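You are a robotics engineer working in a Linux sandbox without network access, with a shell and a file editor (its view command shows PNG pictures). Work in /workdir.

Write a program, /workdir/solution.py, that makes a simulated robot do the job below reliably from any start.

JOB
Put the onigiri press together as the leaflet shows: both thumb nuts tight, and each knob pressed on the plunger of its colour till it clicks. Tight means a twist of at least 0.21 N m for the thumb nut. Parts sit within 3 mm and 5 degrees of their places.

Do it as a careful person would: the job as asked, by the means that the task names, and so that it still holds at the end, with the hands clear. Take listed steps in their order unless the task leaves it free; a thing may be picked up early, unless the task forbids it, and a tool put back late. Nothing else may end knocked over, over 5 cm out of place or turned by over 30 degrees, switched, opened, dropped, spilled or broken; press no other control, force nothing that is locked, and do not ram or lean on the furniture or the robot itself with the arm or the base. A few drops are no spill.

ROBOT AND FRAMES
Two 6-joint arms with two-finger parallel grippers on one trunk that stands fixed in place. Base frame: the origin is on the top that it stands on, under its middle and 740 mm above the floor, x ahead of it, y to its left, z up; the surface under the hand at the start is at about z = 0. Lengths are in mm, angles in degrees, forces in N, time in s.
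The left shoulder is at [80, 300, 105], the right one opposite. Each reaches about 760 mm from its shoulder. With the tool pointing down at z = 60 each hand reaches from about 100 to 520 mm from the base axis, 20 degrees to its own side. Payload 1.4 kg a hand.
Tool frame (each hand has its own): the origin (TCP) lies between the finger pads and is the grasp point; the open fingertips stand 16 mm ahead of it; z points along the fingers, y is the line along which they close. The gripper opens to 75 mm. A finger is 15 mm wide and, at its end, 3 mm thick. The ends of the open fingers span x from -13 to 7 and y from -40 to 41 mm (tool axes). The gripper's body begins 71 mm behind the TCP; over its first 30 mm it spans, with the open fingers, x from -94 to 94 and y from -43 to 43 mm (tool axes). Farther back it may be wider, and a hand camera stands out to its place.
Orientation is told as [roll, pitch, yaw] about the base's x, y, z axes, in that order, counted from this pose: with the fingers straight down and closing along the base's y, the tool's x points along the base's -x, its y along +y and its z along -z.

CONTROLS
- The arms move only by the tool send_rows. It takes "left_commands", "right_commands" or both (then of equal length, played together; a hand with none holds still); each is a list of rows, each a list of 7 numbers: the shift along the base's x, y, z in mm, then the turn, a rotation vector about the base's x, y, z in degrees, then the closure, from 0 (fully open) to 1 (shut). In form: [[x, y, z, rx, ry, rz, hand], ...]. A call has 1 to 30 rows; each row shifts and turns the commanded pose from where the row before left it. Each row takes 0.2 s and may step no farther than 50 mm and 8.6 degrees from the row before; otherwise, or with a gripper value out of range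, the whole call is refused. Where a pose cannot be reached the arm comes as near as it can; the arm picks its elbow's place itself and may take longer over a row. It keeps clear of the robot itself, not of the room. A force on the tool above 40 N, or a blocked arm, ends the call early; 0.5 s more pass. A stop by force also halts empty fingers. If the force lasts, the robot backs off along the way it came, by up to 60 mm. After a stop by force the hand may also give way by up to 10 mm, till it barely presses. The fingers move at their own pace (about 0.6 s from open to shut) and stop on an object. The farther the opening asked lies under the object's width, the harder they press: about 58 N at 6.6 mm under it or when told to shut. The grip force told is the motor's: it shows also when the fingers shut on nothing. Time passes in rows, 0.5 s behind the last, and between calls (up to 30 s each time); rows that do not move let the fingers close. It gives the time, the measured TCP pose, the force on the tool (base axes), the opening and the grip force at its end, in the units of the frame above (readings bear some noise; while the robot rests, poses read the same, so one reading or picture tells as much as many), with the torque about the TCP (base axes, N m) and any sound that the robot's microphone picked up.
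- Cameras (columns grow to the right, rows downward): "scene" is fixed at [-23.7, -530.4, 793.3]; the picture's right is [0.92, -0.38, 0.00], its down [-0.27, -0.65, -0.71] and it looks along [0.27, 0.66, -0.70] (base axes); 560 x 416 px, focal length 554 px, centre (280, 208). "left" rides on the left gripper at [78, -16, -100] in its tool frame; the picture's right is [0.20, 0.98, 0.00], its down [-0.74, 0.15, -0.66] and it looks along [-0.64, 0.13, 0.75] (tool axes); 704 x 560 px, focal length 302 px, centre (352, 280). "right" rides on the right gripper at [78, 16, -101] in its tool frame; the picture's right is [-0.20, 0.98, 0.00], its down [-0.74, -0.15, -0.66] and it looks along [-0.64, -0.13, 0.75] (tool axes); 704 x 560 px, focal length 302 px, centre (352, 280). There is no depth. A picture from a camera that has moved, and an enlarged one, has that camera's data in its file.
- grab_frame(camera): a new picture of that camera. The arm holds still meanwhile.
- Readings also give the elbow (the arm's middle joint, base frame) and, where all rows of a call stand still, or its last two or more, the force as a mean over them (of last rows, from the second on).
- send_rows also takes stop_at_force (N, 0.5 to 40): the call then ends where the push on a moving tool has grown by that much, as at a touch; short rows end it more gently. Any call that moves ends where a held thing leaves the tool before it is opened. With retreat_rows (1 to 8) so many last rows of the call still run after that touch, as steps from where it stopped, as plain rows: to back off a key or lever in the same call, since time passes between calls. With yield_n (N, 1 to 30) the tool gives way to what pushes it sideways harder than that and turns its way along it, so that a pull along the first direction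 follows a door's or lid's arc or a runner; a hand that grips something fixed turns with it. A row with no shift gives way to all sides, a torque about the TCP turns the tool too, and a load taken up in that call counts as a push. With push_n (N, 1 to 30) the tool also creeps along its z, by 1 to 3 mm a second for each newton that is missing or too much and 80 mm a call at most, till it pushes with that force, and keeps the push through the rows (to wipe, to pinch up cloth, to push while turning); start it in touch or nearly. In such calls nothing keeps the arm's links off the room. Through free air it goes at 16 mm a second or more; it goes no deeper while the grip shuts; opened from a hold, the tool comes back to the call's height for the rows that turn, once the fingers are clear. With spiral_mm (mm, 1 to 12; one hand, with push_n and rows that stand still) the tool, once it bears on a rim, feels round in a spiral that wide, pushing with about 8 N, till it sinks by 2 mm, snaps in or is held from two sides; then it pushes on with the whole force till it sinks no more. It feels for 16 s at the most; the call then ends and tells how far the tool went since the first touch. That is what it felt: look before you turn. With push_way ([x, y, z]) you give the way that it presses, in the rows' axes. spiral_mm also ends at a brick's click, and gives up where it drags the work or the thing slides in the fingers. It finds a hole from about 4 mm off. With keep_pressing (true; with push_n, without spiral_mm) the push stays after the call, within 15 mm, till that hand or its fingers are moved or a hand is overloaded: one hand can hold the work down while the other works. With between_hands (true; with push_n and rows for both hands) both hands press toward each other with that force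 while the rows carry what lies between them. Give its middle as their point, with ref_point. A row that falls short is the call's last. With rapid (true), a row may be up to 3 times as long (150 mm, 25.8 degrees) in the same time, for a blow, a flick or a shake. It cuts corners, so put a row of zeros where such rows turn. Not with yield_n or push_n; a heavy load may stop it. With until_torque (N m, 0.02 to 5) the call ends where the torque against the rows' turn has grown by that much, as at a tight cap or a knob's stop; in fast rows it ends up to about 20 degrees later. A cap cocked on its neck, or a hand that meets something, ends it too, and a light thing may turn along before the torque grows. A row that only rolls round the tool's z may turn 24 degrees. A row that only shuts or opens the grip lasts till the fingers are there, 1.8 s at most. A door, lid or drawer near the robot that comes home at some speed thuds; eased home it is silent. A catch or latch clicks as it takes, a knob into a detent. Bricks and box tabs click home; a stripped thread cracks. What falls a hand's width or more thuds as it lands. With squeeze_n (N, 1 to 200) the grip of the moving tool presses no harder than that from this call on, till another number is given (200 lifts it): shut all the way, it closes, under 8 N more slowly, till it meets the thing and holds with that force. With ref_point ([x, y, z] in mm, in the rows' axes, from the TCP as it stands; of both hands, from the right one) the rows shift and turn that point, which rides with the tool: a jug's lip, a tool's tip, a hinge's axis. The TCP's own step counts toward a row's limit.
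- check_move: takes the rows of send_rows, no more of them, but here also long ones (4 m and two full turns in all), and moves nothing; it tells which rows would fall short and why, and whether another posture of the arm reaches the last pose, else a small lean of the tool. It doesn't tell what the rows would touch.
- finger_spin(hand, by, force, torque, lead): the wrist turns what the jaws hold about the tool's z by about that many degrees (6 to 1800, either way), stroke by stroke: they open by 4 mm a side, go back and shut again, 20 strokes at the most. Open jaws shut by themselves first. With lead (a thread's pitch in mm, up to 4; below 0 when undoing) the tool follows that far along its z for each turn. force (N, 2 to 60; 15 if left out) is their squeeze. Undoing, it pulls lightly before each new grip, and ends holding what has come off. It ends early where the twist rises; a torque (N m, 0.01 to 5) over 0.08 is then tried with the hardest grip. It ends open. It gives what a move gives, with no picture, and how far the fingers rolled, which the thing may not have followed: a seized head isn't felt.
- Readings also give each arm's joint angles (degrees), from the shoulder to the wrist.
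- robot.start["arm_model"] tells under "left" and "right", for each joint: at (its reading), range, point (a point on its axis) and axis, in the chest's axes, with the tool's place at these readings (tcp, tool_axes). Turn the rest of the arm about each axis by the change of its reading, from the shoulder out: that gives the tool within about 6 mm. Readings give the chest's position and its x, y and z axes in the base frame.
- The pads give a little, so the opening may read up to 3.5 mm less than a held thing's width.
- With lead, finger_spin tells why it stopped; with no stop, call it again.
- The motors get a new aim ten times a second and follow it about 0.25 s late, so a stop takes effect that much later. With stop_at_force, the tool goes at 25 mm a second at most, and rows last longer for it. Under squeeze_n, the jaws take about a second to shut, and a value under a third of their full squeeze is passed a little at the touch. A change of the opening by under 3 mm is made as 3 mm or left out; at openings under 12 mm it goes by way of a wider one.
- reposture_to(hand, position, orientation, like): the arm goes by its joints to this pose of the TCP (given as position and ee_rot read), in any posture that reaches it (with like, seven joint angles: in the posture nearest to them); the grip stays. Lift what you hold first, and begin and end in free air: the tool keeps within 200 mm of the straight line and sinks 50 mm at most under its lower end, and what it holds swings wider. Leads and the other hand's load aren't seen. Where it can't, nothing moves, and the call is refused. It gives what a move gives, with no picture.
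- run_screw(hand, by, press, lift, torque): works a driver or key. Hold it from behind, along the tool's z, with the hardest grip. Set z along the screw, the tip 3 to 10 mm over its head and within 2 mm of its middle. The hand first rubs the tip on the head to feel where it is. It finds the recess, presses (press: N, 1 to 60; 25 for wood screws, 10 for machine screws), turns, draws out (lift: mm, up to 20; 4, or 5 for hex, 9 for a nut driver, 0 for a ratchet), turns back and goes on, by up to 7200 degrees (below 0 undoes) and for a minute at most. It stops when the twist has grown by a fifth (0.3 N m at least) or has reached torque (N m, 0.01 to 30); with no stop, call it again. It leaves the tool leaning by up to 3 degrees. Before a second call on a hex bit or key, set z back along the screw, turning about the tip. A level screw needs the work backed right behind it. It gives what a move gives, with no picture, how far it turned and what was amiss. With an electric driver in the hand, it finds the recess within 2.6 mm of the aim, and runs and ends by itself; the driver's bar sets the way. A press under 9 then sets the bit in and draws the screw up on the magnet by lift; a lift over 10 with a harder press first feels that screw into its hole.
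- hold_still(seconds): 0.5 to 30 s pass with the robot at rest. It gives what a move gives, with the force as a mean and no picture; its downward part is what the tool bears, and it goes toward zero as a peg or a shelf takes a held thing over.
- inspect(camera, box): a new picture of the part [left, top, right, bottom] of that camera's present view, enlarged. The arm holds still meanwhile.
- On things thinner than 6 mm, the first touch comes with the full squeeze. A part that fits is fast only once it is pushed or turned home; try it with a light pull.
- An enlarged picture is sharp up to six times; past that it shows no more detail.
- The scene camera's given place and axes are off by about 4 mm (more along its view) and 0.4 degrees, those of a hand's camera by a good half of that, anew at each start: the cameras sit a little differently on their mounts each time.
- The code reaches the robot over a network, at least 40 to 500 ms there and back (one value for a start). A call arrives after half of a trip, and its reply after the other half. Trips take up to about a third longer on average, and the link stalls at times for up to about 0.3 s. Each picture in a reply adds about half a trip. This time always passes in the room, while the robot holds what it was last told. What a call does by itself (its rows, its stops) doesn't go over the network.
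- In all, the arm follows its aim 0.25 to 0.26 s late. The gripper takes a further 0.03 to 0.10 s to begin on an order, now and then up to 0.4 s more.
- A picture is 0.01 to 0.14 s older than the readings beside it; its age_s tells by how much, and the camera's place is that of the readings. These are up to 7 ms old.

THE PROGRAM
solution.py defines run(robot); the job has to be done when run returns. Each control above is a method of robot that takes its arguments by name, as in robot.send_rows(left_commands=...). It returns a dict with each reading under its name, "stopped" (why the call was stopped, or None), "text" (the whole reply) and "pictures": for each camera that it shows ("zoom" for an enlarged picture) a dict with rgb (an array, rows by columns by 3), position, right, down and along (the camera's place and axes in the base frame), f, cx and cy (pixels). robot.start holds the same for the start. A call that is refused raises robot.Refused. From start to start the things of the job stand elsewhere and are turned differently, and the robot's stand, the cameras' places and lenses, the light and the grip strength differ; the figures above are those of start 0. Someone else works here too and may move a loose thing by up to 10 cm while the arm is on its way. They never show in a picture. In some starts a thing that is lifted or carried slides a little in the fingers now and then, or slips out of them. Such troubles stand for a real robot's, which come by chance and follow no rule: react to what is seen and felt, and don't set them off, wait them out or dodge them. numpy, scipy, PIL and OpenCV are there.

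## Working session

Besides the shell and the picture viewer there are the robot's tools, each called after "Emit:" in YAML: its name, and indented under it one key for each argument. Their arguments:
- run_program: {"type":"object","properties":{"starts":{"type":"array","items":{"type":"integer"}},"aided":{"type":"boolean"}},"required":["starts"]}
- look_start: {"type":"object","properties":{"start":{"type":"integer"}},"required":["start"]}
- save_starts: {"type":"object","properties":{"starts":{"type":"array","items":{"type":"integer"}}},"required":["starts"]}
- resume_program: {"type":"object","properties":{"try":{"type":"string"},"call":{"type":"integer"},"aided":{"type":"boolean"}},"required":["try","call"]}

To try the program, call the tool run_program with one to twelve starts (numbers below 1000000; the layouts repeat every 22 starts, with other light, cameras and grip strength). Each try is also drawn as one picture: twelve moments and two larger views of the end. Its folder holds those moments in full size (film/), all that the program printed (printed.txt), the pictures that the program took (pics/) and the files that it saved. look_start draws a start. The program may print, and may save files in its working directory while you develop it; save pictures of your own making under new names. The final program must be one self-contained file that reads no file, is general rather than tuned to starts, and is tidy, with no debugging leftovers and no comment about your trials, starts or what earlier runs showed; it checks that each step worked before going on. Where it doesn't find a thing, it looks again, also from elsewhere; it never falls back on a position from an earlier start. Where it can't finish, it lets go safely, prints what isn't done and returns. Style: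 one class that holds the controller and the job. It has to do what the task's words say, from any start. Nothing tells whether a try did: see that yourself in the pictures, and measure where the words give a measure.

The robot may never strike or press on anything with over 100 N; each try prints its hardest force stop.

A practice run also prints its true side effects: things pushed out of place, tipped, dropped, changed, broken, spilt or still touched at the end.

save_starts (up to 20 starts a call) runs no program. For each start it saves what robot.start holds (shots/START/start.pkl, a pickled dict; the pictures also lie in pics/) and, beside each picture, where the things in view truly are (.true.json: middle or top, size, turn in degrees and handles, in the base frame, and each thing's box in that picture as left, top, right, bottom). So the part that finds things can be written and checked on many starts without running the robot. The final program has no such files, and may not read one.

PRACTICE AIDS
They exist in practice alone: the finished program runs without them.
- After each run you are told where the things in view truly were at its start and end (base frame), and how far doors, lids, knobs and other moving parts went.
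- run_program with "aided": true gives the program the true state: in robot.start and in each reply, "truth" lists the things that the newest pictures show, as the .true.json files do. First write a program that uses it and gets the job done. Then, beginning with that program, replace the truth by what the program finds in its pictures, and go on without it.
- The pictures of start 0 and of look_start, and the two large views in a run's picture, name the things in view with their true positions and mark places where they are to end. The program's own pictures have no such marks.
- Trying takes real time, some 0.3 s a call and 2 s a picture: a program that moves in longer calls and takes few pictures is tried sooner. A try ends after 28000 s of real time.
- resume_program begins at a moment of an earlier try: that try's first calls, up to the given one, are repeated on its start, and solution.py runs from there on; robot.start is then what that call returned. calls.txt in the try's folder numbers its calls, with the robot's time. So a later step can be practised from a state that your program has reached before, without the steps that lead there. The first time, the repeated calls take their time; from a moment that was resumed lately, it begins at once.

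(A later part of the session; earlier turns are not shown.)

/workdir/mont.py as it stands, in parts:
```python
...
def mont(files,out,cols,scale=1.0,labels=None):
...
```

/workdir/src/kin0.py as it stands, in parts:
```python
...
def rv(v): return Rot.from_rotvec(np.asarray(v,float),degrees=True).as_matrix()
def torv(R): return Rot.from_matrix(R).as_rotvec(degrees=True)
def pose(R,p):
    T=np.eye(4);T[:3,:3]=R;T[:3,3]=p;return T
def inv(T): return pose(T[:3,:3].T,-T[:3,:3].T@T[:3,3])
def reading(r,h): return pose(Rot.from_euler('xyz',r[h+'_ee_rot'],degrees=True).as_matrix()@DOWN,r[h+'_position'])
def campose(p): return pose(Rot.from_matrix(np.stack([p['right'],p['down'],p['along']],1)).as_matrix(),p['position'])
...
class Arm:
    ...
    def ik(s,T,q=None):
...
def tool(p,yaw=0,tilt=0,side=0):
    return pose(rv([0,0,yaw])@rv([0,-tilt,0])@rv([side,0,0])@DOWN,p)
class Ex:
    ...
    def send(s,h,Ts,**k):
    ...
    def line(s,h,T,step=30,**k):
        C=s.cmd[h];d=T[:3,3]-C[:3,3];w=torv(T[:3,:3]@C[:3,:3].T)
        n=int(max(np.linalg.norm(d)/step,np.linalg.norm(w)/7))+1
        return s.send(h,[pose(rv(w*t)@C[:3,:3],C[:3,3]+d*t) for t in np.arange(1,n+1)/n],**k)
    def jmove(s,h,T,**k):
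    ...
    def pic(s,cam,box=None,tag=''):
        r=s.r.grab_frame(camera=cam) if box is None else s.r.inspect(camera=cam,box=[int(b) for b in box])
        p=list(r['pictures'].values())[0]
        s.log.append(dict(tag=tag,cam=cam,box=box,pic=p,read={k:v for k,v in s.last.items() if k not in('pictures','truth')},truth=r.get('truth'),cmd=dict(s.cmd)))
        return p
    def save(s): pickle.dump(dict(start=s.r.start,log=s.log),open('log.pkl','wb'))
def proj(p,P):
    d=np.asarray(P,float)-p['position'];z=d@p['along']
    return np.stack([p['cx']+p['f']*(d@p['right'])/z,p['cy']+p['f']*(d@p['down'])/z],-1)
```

View /workdir/v/a.png

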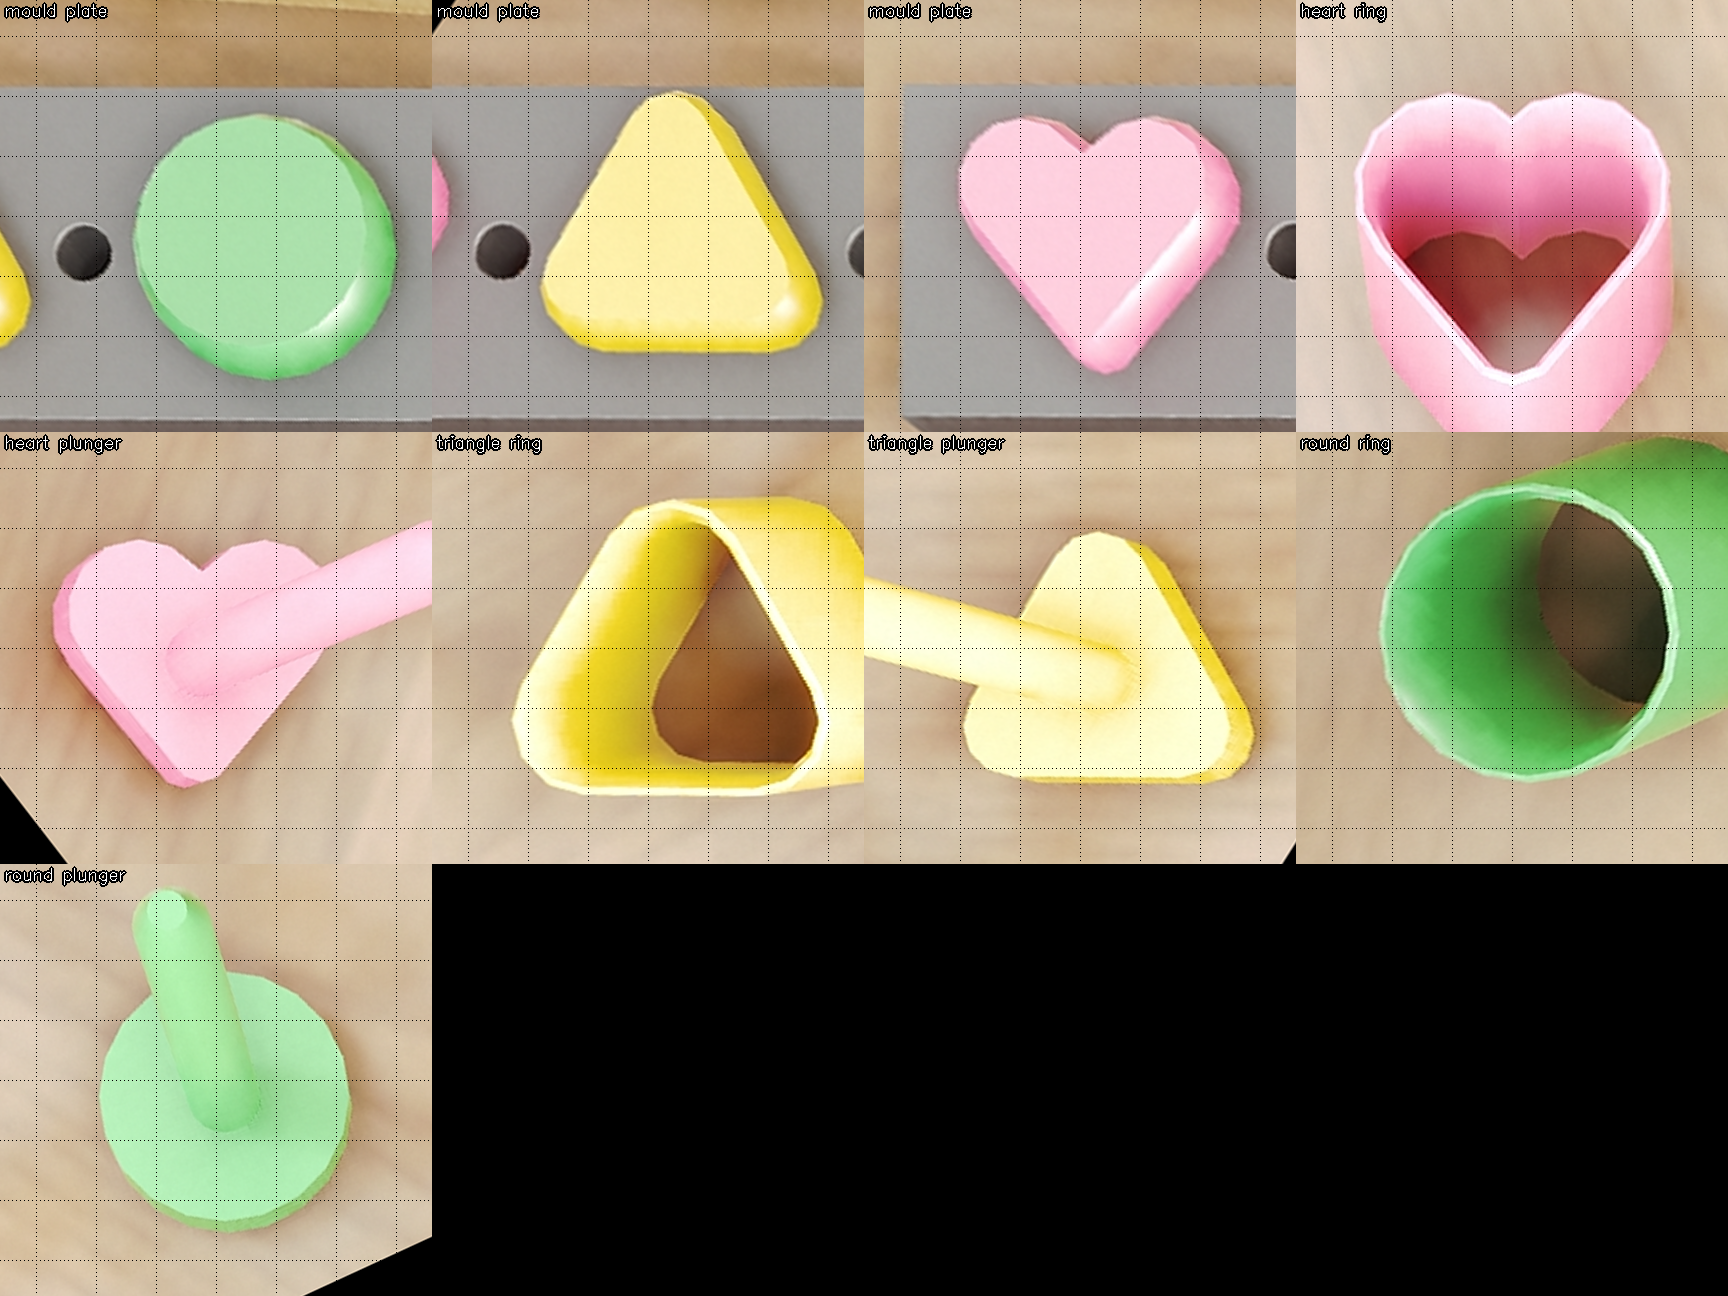

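```bash
cd /workdir; mkdir -p cal; cat > cal/vis0.py <<'E'
import sys;sys.path.insert(0,'/workdir/src')
from kin0 import *
from types import SimpleNamespace as NS
def arc(c,r,a0,a1,n):
    a=np.radians(np.linspace(a0,a1,n)); return np.c_[c[0]+r*np.cos(a),c[1]+r*np.sin(a)]
def circle(r,n=32,c=(0,0)): return arc(c,r,0,360,n+1)[:-1]
def rect(a,b): return np.array([[a,-b],[a,b],[-a,b],[-a,-b]],float)
def outline(shape,o,D):
    if shape=='round': return circle(D['rr']+o)
    if shape=='triangle':
        return np.vstack([arc(D['td']*np.array([np.cos(np.radians(a)),np.sin(np.radians(a))]),D['tr']+o,a-60,a+60,8) for a in(-30,90,210)])
    a,b,R,c,r=D['ha'],D['hb'],D['hR']+o,D['hc'],max(D['hr']+o,.3)
    d=np.hypot(a,b+c);t=np.degrees(np.arctan2(b+c,a)-np.arccos((r-R)/d))
    top=np.degrees(np.arccos(-min(a/R,.999)))
    right=np.vstack([arc((0,-c),r,-90,t,4),arc((a,b),R,t,top,12)])
    return np.vstack([right,(right*[-1,1])[-2:0:-1]])
def solid(sections,paint,at=(0,0),closed=False):
    V=np.array([np.c_[o+at,np.full(len(o),z)] for o,z in sections])
    if closed: V=np.concatenate([V,V[:1]])
    else:
        V=np.concatenate([V[:1]*0+V[0].mean(0),V,V[:1]*0+V[-1].mean(0)])
    W=np.roll(V,-1,1)
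    N=np.cross(W[1:]-V[:-1],V[1:]-W[:-1]);N/=np.linalg.norm(N,axis=-1,keepdims=True)+1e-12
    tri=np.concatenate([np.stack([V[:-1],W[:-1],W[1:]],2),np.stack([V[:-1],W[1:],V[1:]],2)]).reshape(-1,3,3)
    k=slice(0,-1) if closed else slice(1,-1)
    below=np.roll(N,1,0) if closed else N[:-1]; above=N if closed else N[1:]
    e1=np.stack([V[k],W[k],below,above],2).reshape(-1,4,3)
    k=slice(None) if closed else slice(1,-1)
    e2=np.stack([V[:-1][k],V[1:][k],np.roll(N,1,1)[k],N[k]],2).reshape(-1,4,3)
    e=np.concatenate([e1,e2])
    return NS(tri=tri,edge=e,paint=np.full(len(e),paint))
def lathe(prof,paint,at=(0,0),n=32): return solid([(circle(r,n),z) for r,z in prof],paint,at)
def hole(r,z,at,paint):
    V=np.c_[circle(r,24,at),np.full(24,z)];W=np.roll(V,-1,0);n=np.r_[at,z]-(V+W)/2;n/=np.linalg.norm(n,axis=1)[:,None]
    return NS(tri=np.zeros((0,3,3)),edge=np.stack([V,W,0*V+[0,0,1],n],1),paint=np.full(24,paint))
def join(*m): return NS(**{k:np.concatenate([getattr(a,k) for a in m]) for k in('tri','edge','paint')})
def moved(m,T):
    R,t=T[:3,:3],T[:3,3];e=m.edge@R.T;e[:,:2]+=t
    return NS(tri=m.tri@R.T+t,edge=e,paint=m.paint)
D0=dict(rr=21,td=17.2,tr=7.6,ha=10.3,hb=7,hR=11.8,hc=17,hr=3.5,
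 bz0=3,bz1=17,bL=134,bW=43,bev=1,post=115,postr=9,shoulder=90,studr=4,pin=31,pinr=4,pinh=10,
 pL=98,pW=28,pH=10,pitch=62,studo=.5,studc=2,studz=14,studtop=17,phole=4.7,pholex=31,
 ringo=4,rim=1.5,ringi=1,ringc=6,ringh=36,foot=7,stem=6.5,tipr=3.3,tipz=82,top=90,
 gL=132,gW=16,gH=11,ghole=7.3,gend=5,gpitch=62,gpost=115,
 kr=12,kz=15,kR=15.5,kz2=18,kz3=25,ktop=12,kH=30,nR=15.5,nz=5,nr=10,nhole=4,nH=18)
SH={'heart':'pink','triangle':'yellow','round':'green'}
def build(name,D):
    d=NS(**D)
    if 'base' in name:
        m=[solid([(rect(d.bL,d.bW),d.bz0),(rect(d.bL,d.bW),d.bz1-d.bev),(rect(d.bL-d.bev,d.bW-d.bev),d.bz1)],'red')]
        for s in(-1,1):
            m+=[lathe([(d.postr,d.bz1),(d.postr,d.shoulder),(d.studr,d.shoulder),(d.studr,112.5),(d.studr-1.2,114)],'steel',(s*d.post,0),24),
                lathe([(d.pinr,d.bz1),(d.pinr,d.bz1+d.pinh-4),(d.pinr/2,d.bz1+d.pinh)],'steel',(s*d.pin,0),12)]
        return join(*m)
    if 'plate' in name:
        m=[solid([(rect(d.pL,d.pW),0),(rect(d.pL,d.pW),d.pH)],'black')]+[hole(d.phole,d.pH,(s*d.pholex,0),'hole') for s in(-1,1)]
        for i,s in enumerate(SH):
            m.append(solid([(outline(s,d.studo,D),d.pH),(outline(s,d.studo,D),d.studz),(outline(s,d.studo-d.studc,D),d.studtop)],SH[s],((i-1)*d.pitch,0)))
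        return join(*m)
    s=name.split()[0]
    if 'ring' in name:
        return solid([(outline(s,o,D),z) for o,z in[(d.ringo,0),(d.ringo,d.ringh),(d.ringo-d.rim,d.ringh),(d.ringi,d.ringh-d.ringc),(d.ringi,0)]],SH[s],closed=True)
    if 'plunger' in name:
        return join(solid([(outline(s,0,D),0),(outline(s,0,D),d.foot)],SH[s]),lathe([(d.stem,d.foot),(d.stem,d.tipz),(d.tipr,d.top)],SH[s],n=24))
    if 'bar' in name:
        return join(solid([(rect(d.gL,d.gW),0),(rect(d.gL,d.gW),d.gH)],'wood'),*[hole(d.ghole,d.gH,(k*d.gpitch,0),'hole') for k in(-1,0,1)],*[hole(d.gend,d.gH,(k*d.gpost,0),'hole') for k in(-1,1)])
    if 'knob' in name: return lathe([(d.kr,0),(d.kr,d.kz),(d.kr,d.kz2),(d.kR,d.kz2),(d.kR,d.kz3),(d.ktop,d.kH)],s)
    if 'nut' in name: return join(lathe([(d.nr,0),(d.nr,d.nz)],'black',n=16),solid([(circle(d.nR,8)@rv([0,0,D.get('nyaw',0)])[:2,:2],z) for z in(d.nz,d.nH)],'black'),hole(d.nhole,d.nH,(0,0),'hole'))
def pix(p,P): return P[...,:2]/P[...,2:]*p['f']+[p['cx'],p['cy']]
def hidden(P,tri):
    n=np.cross(tri[:,1]-tri[:,0],tri[:,2]-tri[:,0]);d=np.einsum('ij,ij->i',n,tri[:,0]);k=d<-1e-6
    tri,n,d=tri[k],n[k],d[k]
    Q=(P*(1-.4/np.linalg.norm(P,axis=1,keepdims=True))).astype(np.float32)
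    h=Q@(n/d[:,None]).T.astype(np.float32)>1
    for i in range(3): h&=Q@np.cross(tri[:,i],tri[:,(i+1)%3]).T.astype(np.float32)<=0
    return h.any(1)
def samples(m,T,p,occ=None,step=5,crease=35):
    c=moved(m,T);a,b,n1,n2=c.edge.transpose(1,0,2);mid=(a+b)/2;v=mid/np.linalg.norm(mid,axis=1)[:,None]
    f1,f2=-(n1*v).sum(1),-(n2*v).sum(1)
    sil=(f1>0)!=(f2>0);cr=(f1>0)&(f2>0)&((n1*n2).sum(1)<np.cos(np.radians(crease)))
    k=np.flatnonzero((sil|cr)&(a[:,2]>20)&(b[:,2]>20))
    L=np.linalg.norm(pix(p,a[k])-pix(p,b[k]),axis=1);cum=np.r_[0,np.cumsum(L)]
    s=np.arange(step/2,cum[-1],step);j=np.searchsorted(cum,s)-1;t=(s-cum[j])/L[j];i=k[j]
    P=a[i]+(b[i]-a[i])*t[:,None];uv=pix(p,P);h,w=p['rgb'].shape[:2]
    ok=(uv>3).all(1)&(uv<[w-3,h-3]).all(1)
    ok[ok]=~hidden(P[ok],c.tri if occ is None else np.concatenate([c.tri,occ]))
    i,t=i[ok],t[ok];d=pix(p,b[i])-pix(p,a[i]);d/=np.linalg.norm(d,axis=1)[:,None]
    return NS(i=i,t=t,P=m.edge[i,0]+(m.edge[i,1]-m.edge[i,0])*t[:,None],n=d[:,::-1]*[1,-1],sil=sil[i])
def grad(p):
    if 'g' not in p:
        lab=cv2.cvtColor(p['rgb'].astype(np.float32)/255,cv2.COLOR_RGB2Lab)*np.float32([.7,1,1]);lab=cv2.GaussianBlur(lab,(0,0),.8)
        p['g']=[cv2.Sobel(lab,-1,1,0)/8,cv2.Sobel(lab,-1,0,1)/8]
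    return p['g']
def strength(p,uv,n):
    gx,gy=[cv2.remap(g,(uv-.5).astype(np.float32),None,cv2.INTER_LINEAR) for g in grad(p)]
    return np.linalg.norm(gx*n[:,None,:1]+gy*n[:,None,1:],axis=-1)
def apply(T,P): return P@T[:3,:3].T+T[:3,3]
def search(p,uv,n,R,step=1):
    g=np.arange(-R,R+.1,step);G=np.stack(np.meshgrid(g,g),-1).reshape(-1,2)
    s=np.tanh(strength(p,uv[:,None]+G,n)/4).mean(0)-.03*(G**2).sum(1)/R**2
    return G[s.argmax()],s.max()
def match(p,uv,n,R):
    k=np.arange(-R-1,R+1.1,.5);tg=n[:,::-1]*[1,-1]
    s=sum(strength(p,uv[:,None]+k[:,None]*n[:,None]+tg[:,None]*o,n) for o in(-1.5,0,1.5))/3
    pk=(s[:,1:-1]>=s[:,:-2])&(s[:,1:-1]>s[:,2:])
    sc=pk*np.tanh(s[:,1:-1]/6)*np.exp(-.5*(k[1:-1]/R*1.2)**2);j=sc.argmax(1)+1;r=np.arange(len(j))
    a,b,c=s[r,j-1],s[r,j],s[r,j+1]
    return k[j]+.25*(a-c)/np.minimum(a-2*b+c,-1e-6)*pk[r,j-1],np.tanh(b/4)**2*pk[r,j-1]
def fit(m,T,p,sig=(5,5,5,3,3,3),R=10,occ=None,rounds=(8,5,4,3,2,2)):
    T0=T.copy();info=np.diag(1/np.r_[sig[:3],np.radians(sig[3:])]**2)
    S=samples(m,T,p,occ);shift=np.zeros(2)
    if len(S.i)<10: return None
    if R: shift,_=search(p,pix(p,apply(T,S.P))[::2],S.n[::2],R,1 if R<25 else 2)
    for r in rounds:
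        if r!=rounds[0]:S=samples(m,T,p,occ)
        if len(S.i)<10: return None
        uv=pix(p,apply(T,S.P))+shift;d,w=match(p,uv,S.n,r);goal=uv+d[:,None]*S.n;first=shift.any();shift=0*shift
        for it in range(4):
            P=apply(T,S.P);e=((goal-pix(p,P))*S.n).sum(1)
            g=p['f']/P[:,2:]*np.c_[S.n,-(S.n*P[:,:2]).sum(1)/P[:,2]]@T[:3,:3];Jm=np.c_[g,np.cross(S.P,g)]
            W=w/(1+((d if it==0 else e)/(r/4))**2)/4
            X=inv(T0)@T;x=np.r_[X[:3,3],np.radians(torv(X[:3,:3]))]
            H=Jm.T@(Jm*W[:,None])+info;dx=np.linalg.solve(H,Jm.T@(W*e)-info@x)
            T=T@pose(rv(np.degrees(dx[3:])),dx[:3])
    return NS(T=T,S=S,goal=goal,w=w,e=e,q=np.mean(w*(abs(e)<1.2)),cov=np.linalg.inv(H))
def draw(p,fits,k=1):
    im=cv2.resize(p['rgb'][...,::-1].copy(),None,fx=k,fy=k,interpolation=cv2.INTER_CUBIC)
    for f in fits:
        if f is None: continue
        for (u,v),e,w in zip(pix(p,apply(f.T,f.S.P)),f.e,f.w):
            cv2.circle(im,(int((u*k-.5)*8),int((v*k-.5)*8)),8,(255,0,0) if abs(e)<1.2 and w>.3 else (0,0,0),-1,cv2.LINE_AA,3)
    return im
def tpose(t):
    n=t['name'];T=pose(rv([0,0,t['yaw']]),[*t['centre'][:2],0])
    if 'triangle' in n: T=T@pose(np.eye(3),[0,-4.3,0])
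    if 'heart' in n: T=T@pose(np.eye(3),[0,.8,0])
    return T
E
cat > cal/c1.py <<'E'
from vis0 import *
import json,os
from scipy.optimize import least_squares
from scipy.sparse import lil_matrix
sys.path.insert(0,'/workdir');from mont import mont
D=dict(D0)
if os.path.exists('cal/D.json'): D.update(json.load(open('cal/D.json')))
if __name__=='__main__':
  obs=[]
  for run in['009_start14','009_start10']:
    L=pickle.load(open(f'runs/{run}/log.pkl','rb'));th=L['start']['truth']
    for e in L['log']:
        p=e['pic'];C=inv(campose(p))
        t=min((t for t in th if t['name']==e['tag']),key=lambda t:np.linalg.norm(proj(p,t['centre'])-[280,208]))
        occ=np.concatenate([moved(build(u['name'],D),C@tpose(u)).tri for u in th if u is not t and 'divider' not in u['name']])
        f=fit(build(t['name'],D),C@tpose(t),p,(8,8,2,.3,.3,2),40,occ)
        obs.append((t['name'],p,f))
  mont([draw(p,[f]) for n,p,f in obs[:16]],'v/a.png',4,.88,[f'{n} {f.q:.2f}' for n,p,f in obs[:16]])
  print([round(f.q,2) for n,p,f in obs])
E
PYTHONPATH=cal python3 cal/c1.py
```

```text
Traceback (most recent call last):
  File "/workdir/cal/c1.py", line 1, in <module>
    from vis0 import *
  File "/workdir/cal/vis0.py", line 2, in <module>
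    from kin0 import *
  File "/workdir/src/kin0.py", line 1, in <module>
    import numpy as np, cv2, pickle, time
ModuleNotFoundError: No module named 'cv2'
```

View /workdir/v/a.png

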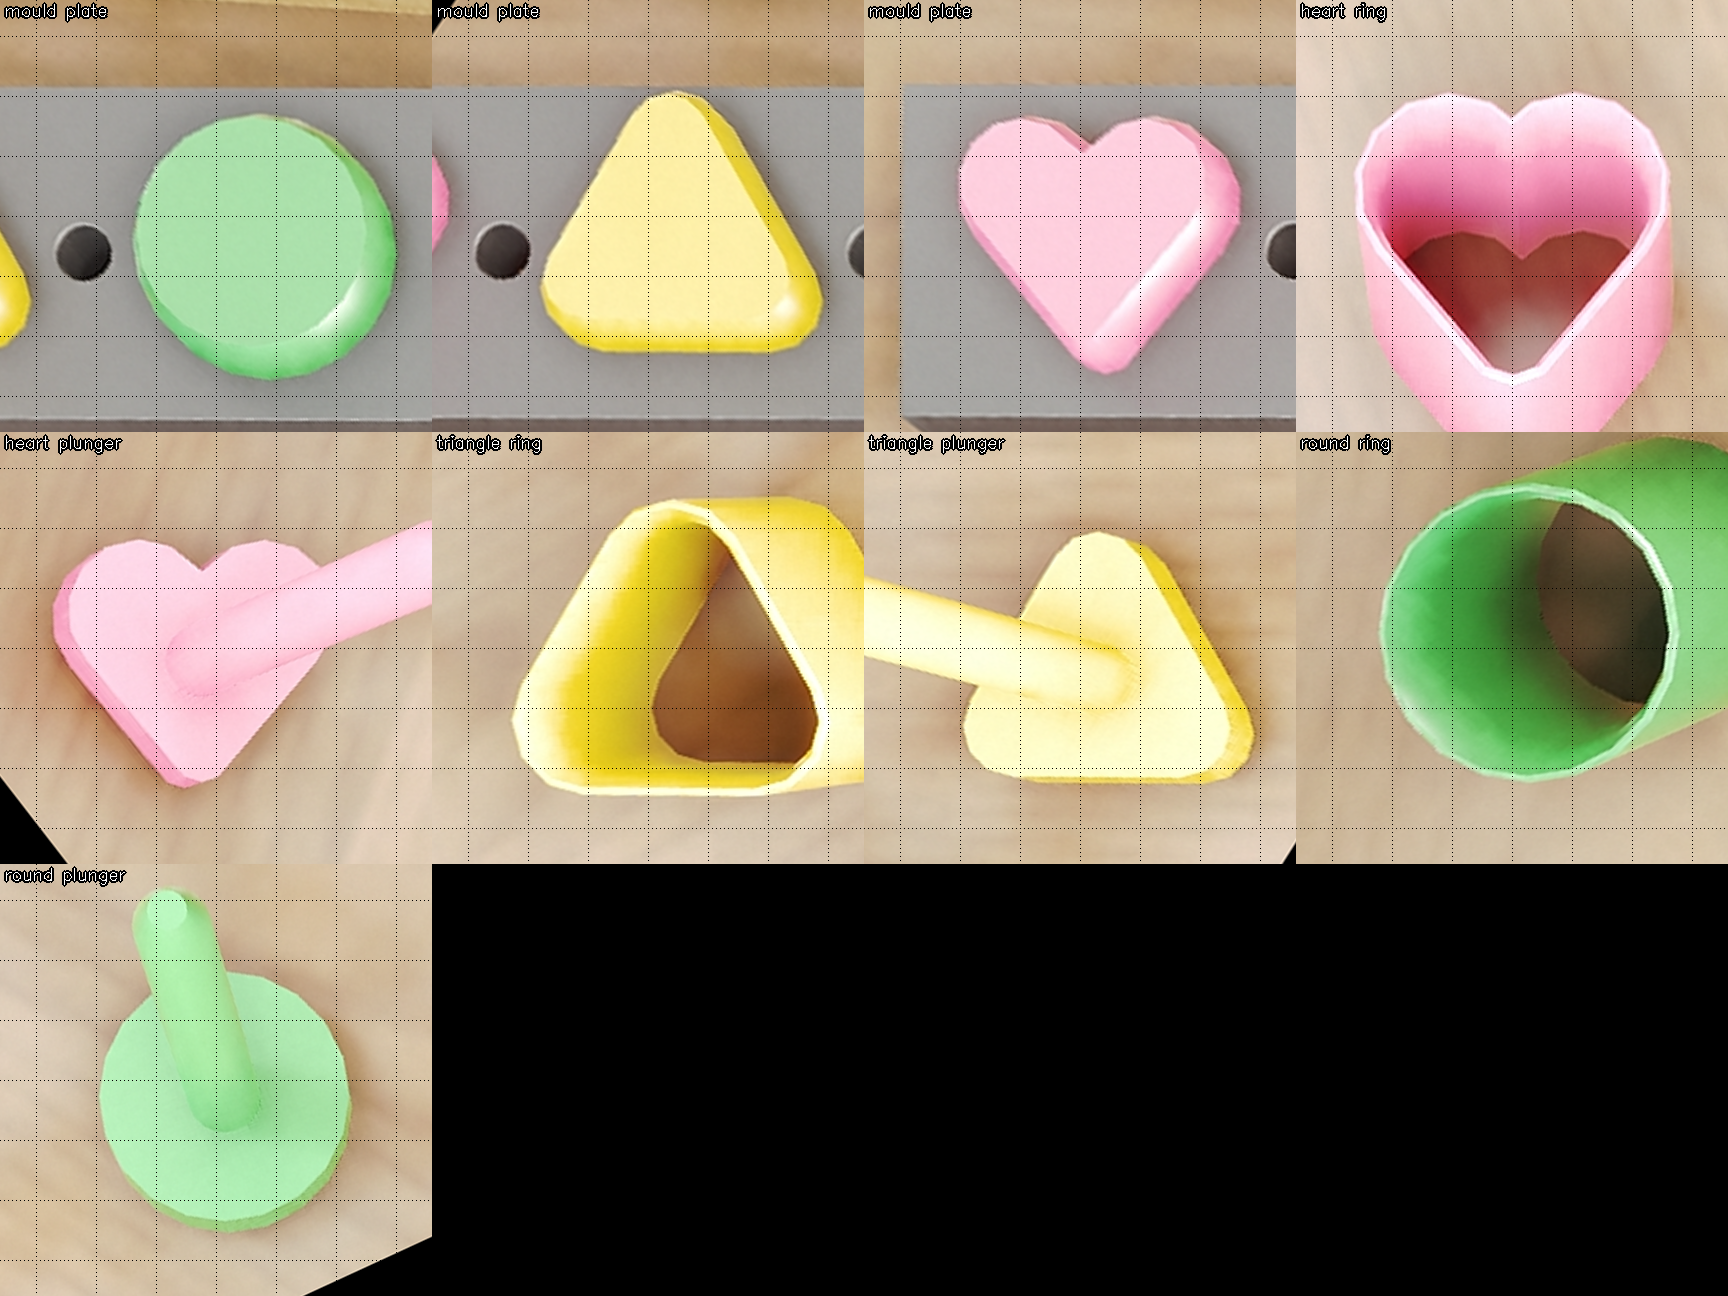

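```bash
cd /workdir; cat > cal/c1.py <<'E'
from vis0 import *
import json,os
sys.path.insert(0,'/workdir');from mont import mont
D=dict(D0)
if os.path.exists('cal/D.json'): D.update(json.load(open('cal/D.json')))
FIX={'bL','bW','pL','pW','gL','gW','ringh','top','kH','nH','bev','kz','rr','pinh'}
def step(obs,D,keys,damp=1):
    A=np.eye(len(keys))*damp;B=np.zeros(len(keys));cache={}
    for o in obs:
        f=o.f;p=o.p
        if f is None or f.q<.2: continue
        if o.name not in cache:
            e0=o.build(o.name,D).edge;cache[o.name]=[(o.build(o.name,{**D,k:D[k]+.01}).edge-e0)/.01 for k in keys]
        S=f.S;T=f.T;P=apply(T,S.P);e=((f.goal-pix(p,P))*S.n).sum(1)
        g=p['f']/P[:,2:]*np.c_[S.n,-(S.n*P[:,:2]).sum(1)/P[:,2]]@T[:3,:3];Jm=np.c_[g,np.cross(S.P,g)]
        JD=np.stack([((d[S.i,0]*(1-S.t[:,None])+d[S.i,1]*S.t[:,None])*g).sum(1) for d in cache[o.name]],1)
        W=f.w/(1+(e/o.soft)**2)/4;info=np.diag(1/np.r_[o.sig[:3],np.radians(o.sig[3:])]**2)
        X=inv(o.T0)@T;x=np.r_[X[:3,3],np.radians(torv(X[:3,:3]))]
        Hi=np.linalg.inv(Jm.T@(Jm*W[:,None])+info);Cx=JD.T@(Jm*W[:,None])
        A+=JD.T@(JD*W[:,None])-Cx@Hi@Cx.T;B+=JD.T@(W*e)-Cx@Hi@(Jm.T@(W*e)-info@x)
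    dx=np.linalg.solve(A,B)
    for k,v in zip(keys,dx): D[k]=round(float(D[k]+v),3)
    return np.sqrt(np.diag(np.linalg.inv(A)))
def sceneobs():
  obs=[]
  for run in['009_start14','009_start10']:
    L=pickle.load(open(f'runs/{run}/log.pkl','rb'));th=L['start']['truth']
    for e in L['log']:
        p=e['pic'];C=inv(campose(p))
        t=min((t for t in th if t['name']==e['tag']),key=lambda t:np.linalg.norm(proj(p,t['centre'])-[280,208]))
        occ=np.concatenate([moved(build(u['name'],D),C@tpose(u)).tri for u in th if u is not t and 'divider' not in u['name']])
        T0=C@tpose(t)
        if 'nut' in t['name']: T0=T0@pose(rv([0,0,NUTYAW]),[0,0,0])
        obs.append(NS(name=t['name'],p=p,T0=T0,occ=occ,sig=(6,6,4,.3,.3,1.5 if 'nut' not in t['name'] else 8),build=build,soft=2,f=None))
  return obs
NUTYAW=0
if __name__=='__main__':
  obs=sceneobs();keys=[k for k in D if k not in FIX]
  for it in range(5):
    for o in obs: o.f=fit(build(o.name,D),o.T0,o.p,o.sig,40,o.occ,(10,8,6,5,5) if it<3 else (8,5,3,3))
    sd=step(obs,D,keys);print(np.mean([o.f.q for o in obs]))
  print(' '.join(f'{k}={D[k]:.2f}({s:.2f})' for k,s in zip(keys,sd)))
  json.dump(D,open('cal/D.json','w'))
  sel=[obs[i] for i in(0,2,4,5,6,7,8,9,10,13,14,15)]
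  mont([draw(o.p,[o.f]) for o in sel],'v/a.png',4,.85,[f'{o.name} {o.f.q:.2f}' for o in sel])
E
time python3 cal/c1.py
```

```text
0.5686464203079532
0.676231605898832
0.6781605399718902
0.6833501205413612
0.6855987396157344
td=16.04(0.11) tr=8.54(0.08) ha=10.30(0.07) hb=7.93(0.09) hR=12.13(0.06) hc=15.74(0.34) hr=4.80(0.26) bz0=3.42(0.29) bz1=18.41(0.25) post=116.11(0.11) postr=9.00(0.04) shoulder=90.82(0.19) studr=4.06(0.06) pin=31.51(0.13) pinr=3.34(0.10) pH=10.46(0.08) pitch=63.05(0.07) studo=0.11(0.05) studc=1.84(0.06) studz=14.10(0.17) studtop=16.74(0.10) phole=4.55(0.08) pholex=31.50(0.12) ringo=4.02(0.06) rim=1.29(0.04) ringi=1.19(0.09) ringc=6.77(0.87) foot=6.16(0.09) stem=6.07(0.03) tipr=2.72(0.12) tipz=82.39(0.34) gH=11.04(0.09) ghole=7.22(0.06) gend=4.63(0.12) gpitch=63.01(0.16) gpost=115.96(0.19) kr=11.82(0.14) kR=15.61(0.11) kz2=18.12(0.26) kz3=25.21(0.24) ktop=12.02(0.20) nR=15.55(0.07) nz=5.99(0.19) nr=9.01(0.50) nhole=4.25(0.12)
real	0m9.415s
user	0m17.278s
sys	0m0.602s
```

View /workdir/v/a.png

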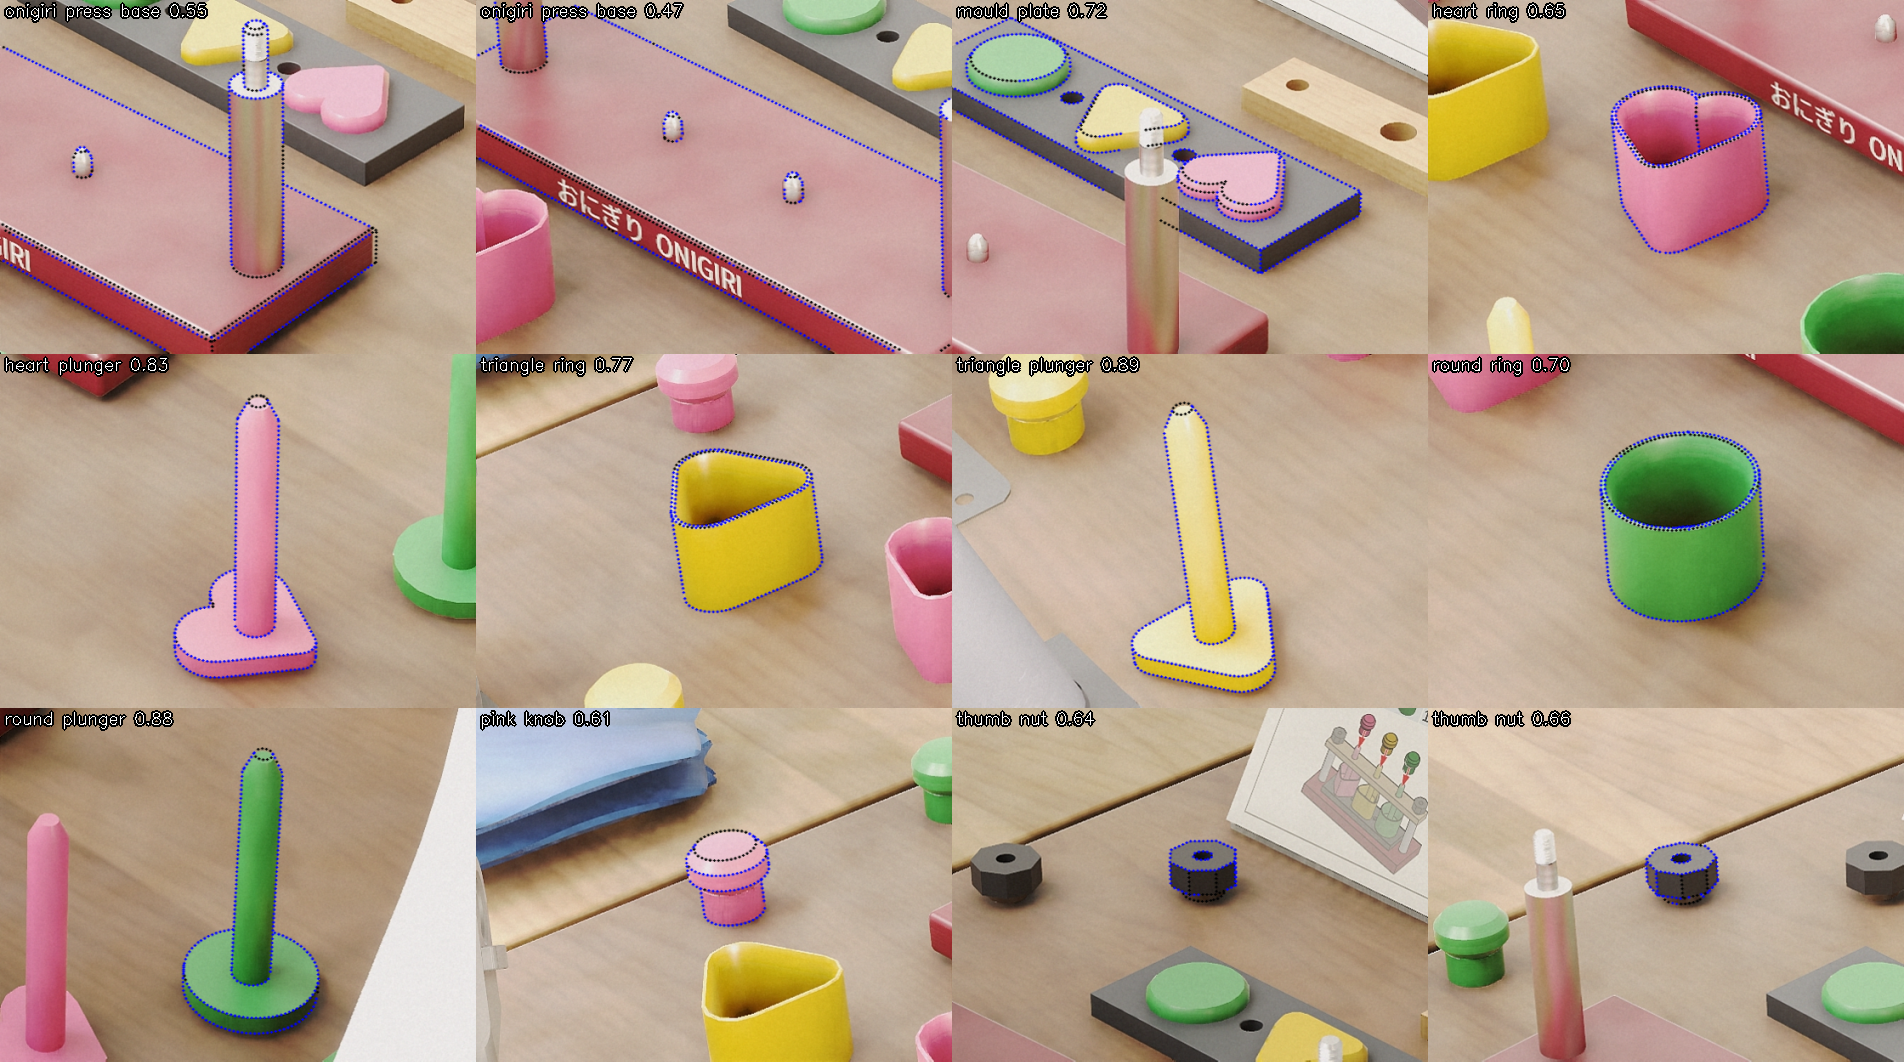

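```bash
cd /workdir
cat > cal/c2.py <<'E'
from c1 import *
out={}
for run in['008_start22','008_start44']:
    L=pickle.load(open(f'runs/{run}/log.pkl','rb'));th=L['start']['truth'];arm=Arm(L['start'],'left')
    W=join(*[moved(build(u['name'],D),pose(np.eye(3),[-350,-170,0])@tpose(u)) for u in th if 'divider' not in u['name']]);O=pose(np.eye(3),[350,170,0])
    ims=[];rows=[]
    for e in L['log']:
        if e['tag']!='full':continue
        p=e['pic'];C=campose(p);best=None
        for dz in(-4,-2,0,2,4):
          for dd in(-8,0,8):
            f=fit(W,inv(C@pose(rv([0,0,dz]),[0,0,dd]))@O,p,(20,20,20,5,5,5),40,None,(10,8,6,4,3,2,2))
            if best is None or f.q>best.q:best=f
        f=best;Ct=O@inv(f.T);M=reading(e['read'],'left');Mt=Ct@inv(C)@M
        q=np.array(e['read']['left_joint angles'])[J];qt=arm.ik(Mt,q)
        print(np.round(M[:3,3]),f'{f.q:.2f}','dp',np.round(Mt[:3,3]-M[:3,3],1),'dr',np.round(torv(Mt[:3,:3]@M[:3,:3].T),1),'dq',np.round(qt-q,1) if qt is not None else None,np.round(q).astype(int))
        ims.append(draw(p,[f]));rows.append((q,M,Mt,f.q))
    out[run]=rows
    mont(ims[:6],'v/a.png',3,.9)
pickle.dump(out,open('cal/kin.pkl','wb'))
E
time python3 cal/c2.py
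```

```text
[301. 171. 150.] 0.62 dp [1.2 4.  0. ] dr [1.5 1.1 1.5] dq [-0.5  1.2 -1.2  1.6  0.9  1. ] [24 10 89 82 90 24]
[300. 250. 150.] 0.58 dp [-0.4  1.5  0.3] dr [0.9 1.1 1.2] dq [-0.1  0.9 -0.9  1.1  0.6  1.1] [10  4 95 81 90 10]
[300.  92. 151.] 0.61 dp [ 1.3  4.4 -0.8] dr [1.9 0.5 1.3] dq [-0.3  1.1 -1.1  1.5  1.2  1. ] [38 19 76 84 90 23]
[350. 170. 160.] 0.68 dp [-1.   2.5 -0.6] dr [1.1 1.2 1.3] dq [-0.2  1.1 -1.2  1.8  0.7  1.2] [23 11 84 76 94 23]
[352. 300. 150.] 0.53 dp [-1.2  0.9  0.5] dr [0.6 1.4 1.2] dq [ 0.1  1.3 -1.4  1.6  0.3  1.3] [  9   5  94  81  90 -81]
[349. 200. 145.] 0.61 dp [-0.1  3.6  0.6] dr [1.5 1.1 1.5] dq [-0.2  1.5 -1.6  1.8  0.9  1.3] [ 26  11  88  81  90 -64]
[330. 102. 141.] 0.70 dp [ 1.2  5.5 -2.1] dr [1.7 0.3 1.5] dq [-0.4  0.9 -0.5  1.   1.1  1. ] [ 42  20  77  82  90 -48]
[330. 150. 144.] 0.65 dp [-0.   3.  -1.1] dr [1.4 1.2 1.1] dq [-0.1  1.1 -1.   1.6  0.9  1.1] [21  9 91 80 90 81]
[350. 249. 140.] 0.67 dp [-0.3  1.2  0. ] dr [0.5 1.5 1.2] dq [-0.   1.1 -1.2  1.6  0.4  1.3] [ 2  4 97 79 90 91]
[252. 170. 159.] 0.64 dp [ 0.5  3.5 -0.5] dr [1.7 0.7 1.3] dq [-0.2  0.9 -0.6  1.1  1.1  1.1] [29  0 97 83 90 29]
[202. 200. 165.] 0.57 dp [ 0.5  3.8 -1.3] dr [1.7 0.5 1.5] dq [-0.4  0.7 -0.1  0.7  1.2  1.1] [ 32 -12 106  86  90  12]
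[250. 170. 219.] 0.72 dp [-1.   4.5 -2.3] dr [1.4 0.8 1.5] dq None [34 -8 90 86 98 33]
[439. 170. 150.] 0.74 dp [-1.5  2.4 -1.8] dr [0.9 1.3 1.2] dq [-0.1  1.  -1.2  1.8  0.7  0.9] [20 21 74 67 97 18]
[421. 131. 148.] 0.70 dp [-0.3  4.3 -2.7] dr [1.4 1.5 1.6] dq [-0.2  1.6 -1.8  2.3  1.   1. ] [25 20 76 65 89 -4]
[430. 250. 151.] 0.64 dp [-2.7  0.7 -1. ] dr [0.6 1.5 1.3] dq [ 0.1  0.8 -1.   1.4  0.6  1.4] [  8  20  74  76  78 -51]
[421. 170. 149.] 0.76 dp [-0.9  3.6 -2.5] dr [0.8 1.5 1.4] dq [-0.3  1.3 -1.3  1.9  0.7  1. ] [21 12 87 57 94  9]
[300. 171. 150.] 0.59 dp [ 1.5  2.  -3.1] dr [1.4 1.1 1.6] dq [-0.2  1.4 -0.8  0.9  0.9  1.4] [24  9 89 82 90 24]
[300. 250. 150.] 0.54 dp [ 0.1 -0.5 -2.6] dr [0.7 1.2 1.3] dq [ 0.2  1.2 -0.3  0.6  0.5  1.4] [10  4 95 82 90 10]
[301.  89. 150.] 0.59 dp [ 1.2  2.6 -4.4] dr [1.7 0.5 1.4] dq [-0.2  1.  -0.2  0.6  1.   1.4] [38 20 76 84 90 23]
[350. 167. 159.] 0.65 dp [-0.   0.5 -4. ] dr [1.1 1.2 1.5] dq [ 0.1  1.3 -0.7  1.   0.7  1.5] [24 12 83 77 94 23]
[352. 300. 150.] 0.53 dp [-3.5  0.8 -3. ] dr [0.6 1.4 1.3] dq [0.1 0.7 0.  0.7 0.4 1.4] [  9   5  94  81  90 -81]
[350. 200. 145.] 0.59 dp [-2.4  3.6 -2.7] dr [1.6 1.1 1.6] dq [-0.   0.9 -0.2  1.   0.8  1.6] [ 26  12  87  81  90 -64]
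[331. 101. 140.] 0.66 dp [-1.2  5.5 -5.2] dr [1.8 0.4 1.6] dq [-0.2  0.4  0.9  0.1  1.1  1.4] [ 42  20  77  82  90 -48]
[330. 149. 145.] 0.63 dp [ 2.5  2.3 -4. ] dr [1.4 1.1 1.3] dq [-0.1  1.5 -1.   1.1  0.9  1.2] [21  9 90 81 90 81]
[350. 250. 140.] 0.64 dp [ 1.6  1.6 -3.2] dr [0.4 1.3 1.3] dq [-0.1  1.4 -0.8  0.8  0.4  1.2] [ 1  4 97 79 90 91]
[251. 170. 160.] 0.59 dp [ 1.3  2.1 -3.6] dr [1.6 0.8 1.6] dq [-0.2  1.1 -0.2  0.5  1.   1.4] [29 -1 97 83 90 29]
[201. 200. 164.] 0.55 dp [ 0.4  2.1 -4. ] dr [1.7 0.6 1.6] dq [-0.1  0.9  0.5  0.1  1.1  1.6] [ 32 -12 106  85  90  12]
[250. 171. 219.] 0.69 dp [ 0.7  2.3 -4.6] dr [1.3 0.9 1.5] dq [-0.1  0.8  0.4  0.5  0.9  1.2] [34 -9 90 86 98 33]
[440. 169. 151.] 0.72 dp [-0.  -0.1 -5.2] dr [0.7 1.2 1.3] dq [ 0.2  1.4 -0.9  1.1  0.7  1.3] [20 21 74 66 97 19]
[421. 131. 147.] 0.69 dp [-0.   1.8 -5.5] dr [1.2 1.6 1.7] dq [-0.1  1.7 -1.3  1.5  0.9  1.3] [25 20 76 65 89 -4]
[430. 250. 151.] 0.61 dp [-3.9 -0.7 -4.3] dr [0.5 1.6 1.4] dq [0.3 0.5 0.2 0.5 0.6 1.6] [  8  20  74  76  78 -51]
[421. 171. 149.] 0.72 dp [ 0.3  1.2 -5.5] dr [0.6 1.5 1.6] dq [-0.1  1.5 -0.9  1.1  0.7  1.3] [20 11 87 57 94 10]
real	1m53.705s
user	3m31.891s
sys	0m5.635s
```

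```bash
cd /workdir
cat > src/e4.py <<'E'
def run(robot):
    x=Ex(robot);h='left';out=open('out.txt','w')
    x.line(h,tool([330,296,150]))
    x.jmove(h,tool([200,520,165],60))
    for g in(0,.5,1):
        x.grip[h]=g;x.grip['right']=g;x.send(h,[x.cmd[h]]*4);x.send('right',[x.cmd['right']]*4)
        print(x.last['left_opening'],x.last['left_grasp_force'],x.last['right_opening'],file=out)
        x.pic(h,None,'f');x.pic('right',None,'f');x.pic(h,[190,150,530,420],'fz')
    x.grip[h]=.4
    x.jmove(h,tool([260,300,150],0))
    a=x.arm[h]
    for z in(22,60,120):
      for yaw in(0,45,90,-90):
        for tilt in(-25,-10,0,15):
            lo=None
            for r in(160,130,110,95,80,65):
                T=tool([60+r,300,z],yaw,tilt);C=x.cmd[h];M=tool([260,300,z],yaw,tilt)
                rows=[[*map(float,B[:3,3]-A[:3,3]),*map(float,torv(B[:3,:3]@A[:3,:3].T)),.4] for A,B in((C,M),(M,T))]
                t=robot.check_move(left_commands=rows)['text']
                if 'every row' not in t: break
                lo=r
            q=a.ik(T)
            print(z,yaw,tilt,'ok to',lo,None if q is None else np.round(q).astype(int),t[t.find('('):][:75],file=out)
    x.save()
E
cat src/kin0.py src/e4.py > solution.py
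```

```text
(no output)
```

Emit:
run_program:
  starts: [8]

```text
start 8: the program ran to its end; ended at 52 s after 202 calls; force stops 0; side effects: none; picture: runs/010_start8/film.png
truly, at the start (base frame, mm): onigiri press base middle [357.0, 134.0, 57.0], turned -91.0 degrees; mould plate middle [457.0, 142.0, 9.0], turned -89.0 degrees; heart ring middle [251.0, 294.0, 18.0], turned -176.0 degrees; heart plunger middle [446.0, -40.0, 45.0], turned 6.0 degrees; triangle ring middle [160.0, 286.0, 18.0], turned 168.0 degrees; triangle plunger middle [280.0, -75.0, 45.0], turned 101.0 degrees; round ring middle [159.0, -95.0, 18.0], turned -132.0 degrees; round plunger middle [130.0, 89.0, 45.0], turned -65.0 degrees; guide bar middle [527.0, 91.0, 6.0], turned -87.0 degrees; pink knob middle [229.0, 97.0, 15.0], turned 28.0 degrees; yellow knob middle [250.0, 21.0, 15.0], turned -48.0 degrees; green knob middle [391.0, 360.0, 15.0], turned -5.0 degrees; thumb nut middle [112.0, 192.0, 9.0], turned 39.0 degrees; thumb nut middle [337.0, 324.0, 9.0], turned 133.0 degrees; green divider middle [320.0, -285.0, 25.0], turned -90.0 degrees; upper bento tier middle [455.0, -265.0, 26.0], turned -87.0 degrees
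truly, at the end (base frame, mm): onigiri press base middle [357.0, 134.0, 57.0], turned -91.0 degrees; mould plate middle [457.0, 142.0, 9.0], turned -89.0 degrees; heart ring middle [251.0, 294.0, 18.0], turned -176.0 degrees; heart plunger middle [446.0, -40.0, 45.0], turned 6.0 degrees; triangle ring middle [160.0, 286.0, 18.0], turned 168.0 degrees; triangle plunger middle [280.0, -75.0, 45.0], turned 101.0 degrees; round ring middle [159.0, -95.0, 18.0], turned -132.0 degrees; round plunger middle [130.0, 89.0, 45.0], turned -65.0 degrees; guide bar middle [527.0, 91.0, 6.0], turned -87.0 degrees; pink knob middle [229.0, 97.0, 15.0], turned 28.0 degrees; yellow knob middle [250.0, 21.0, 15.0], turned -48.0 degrees; green knob middle [391.0, 360.0, 15.0], turned -5.0 degrees; thumb nut middle [112.0, 192.0, 9.0], turned 39.0 degrees; thumb nut middle [337.0, 324.0, 9.0], turned 133.0 degrees; green divider middle [320.0, -285.0, 25.0], turned -90.0 degrees; upper bento tier middle [455.0, -265.0, 26.0], turned -87.0 degrees
```

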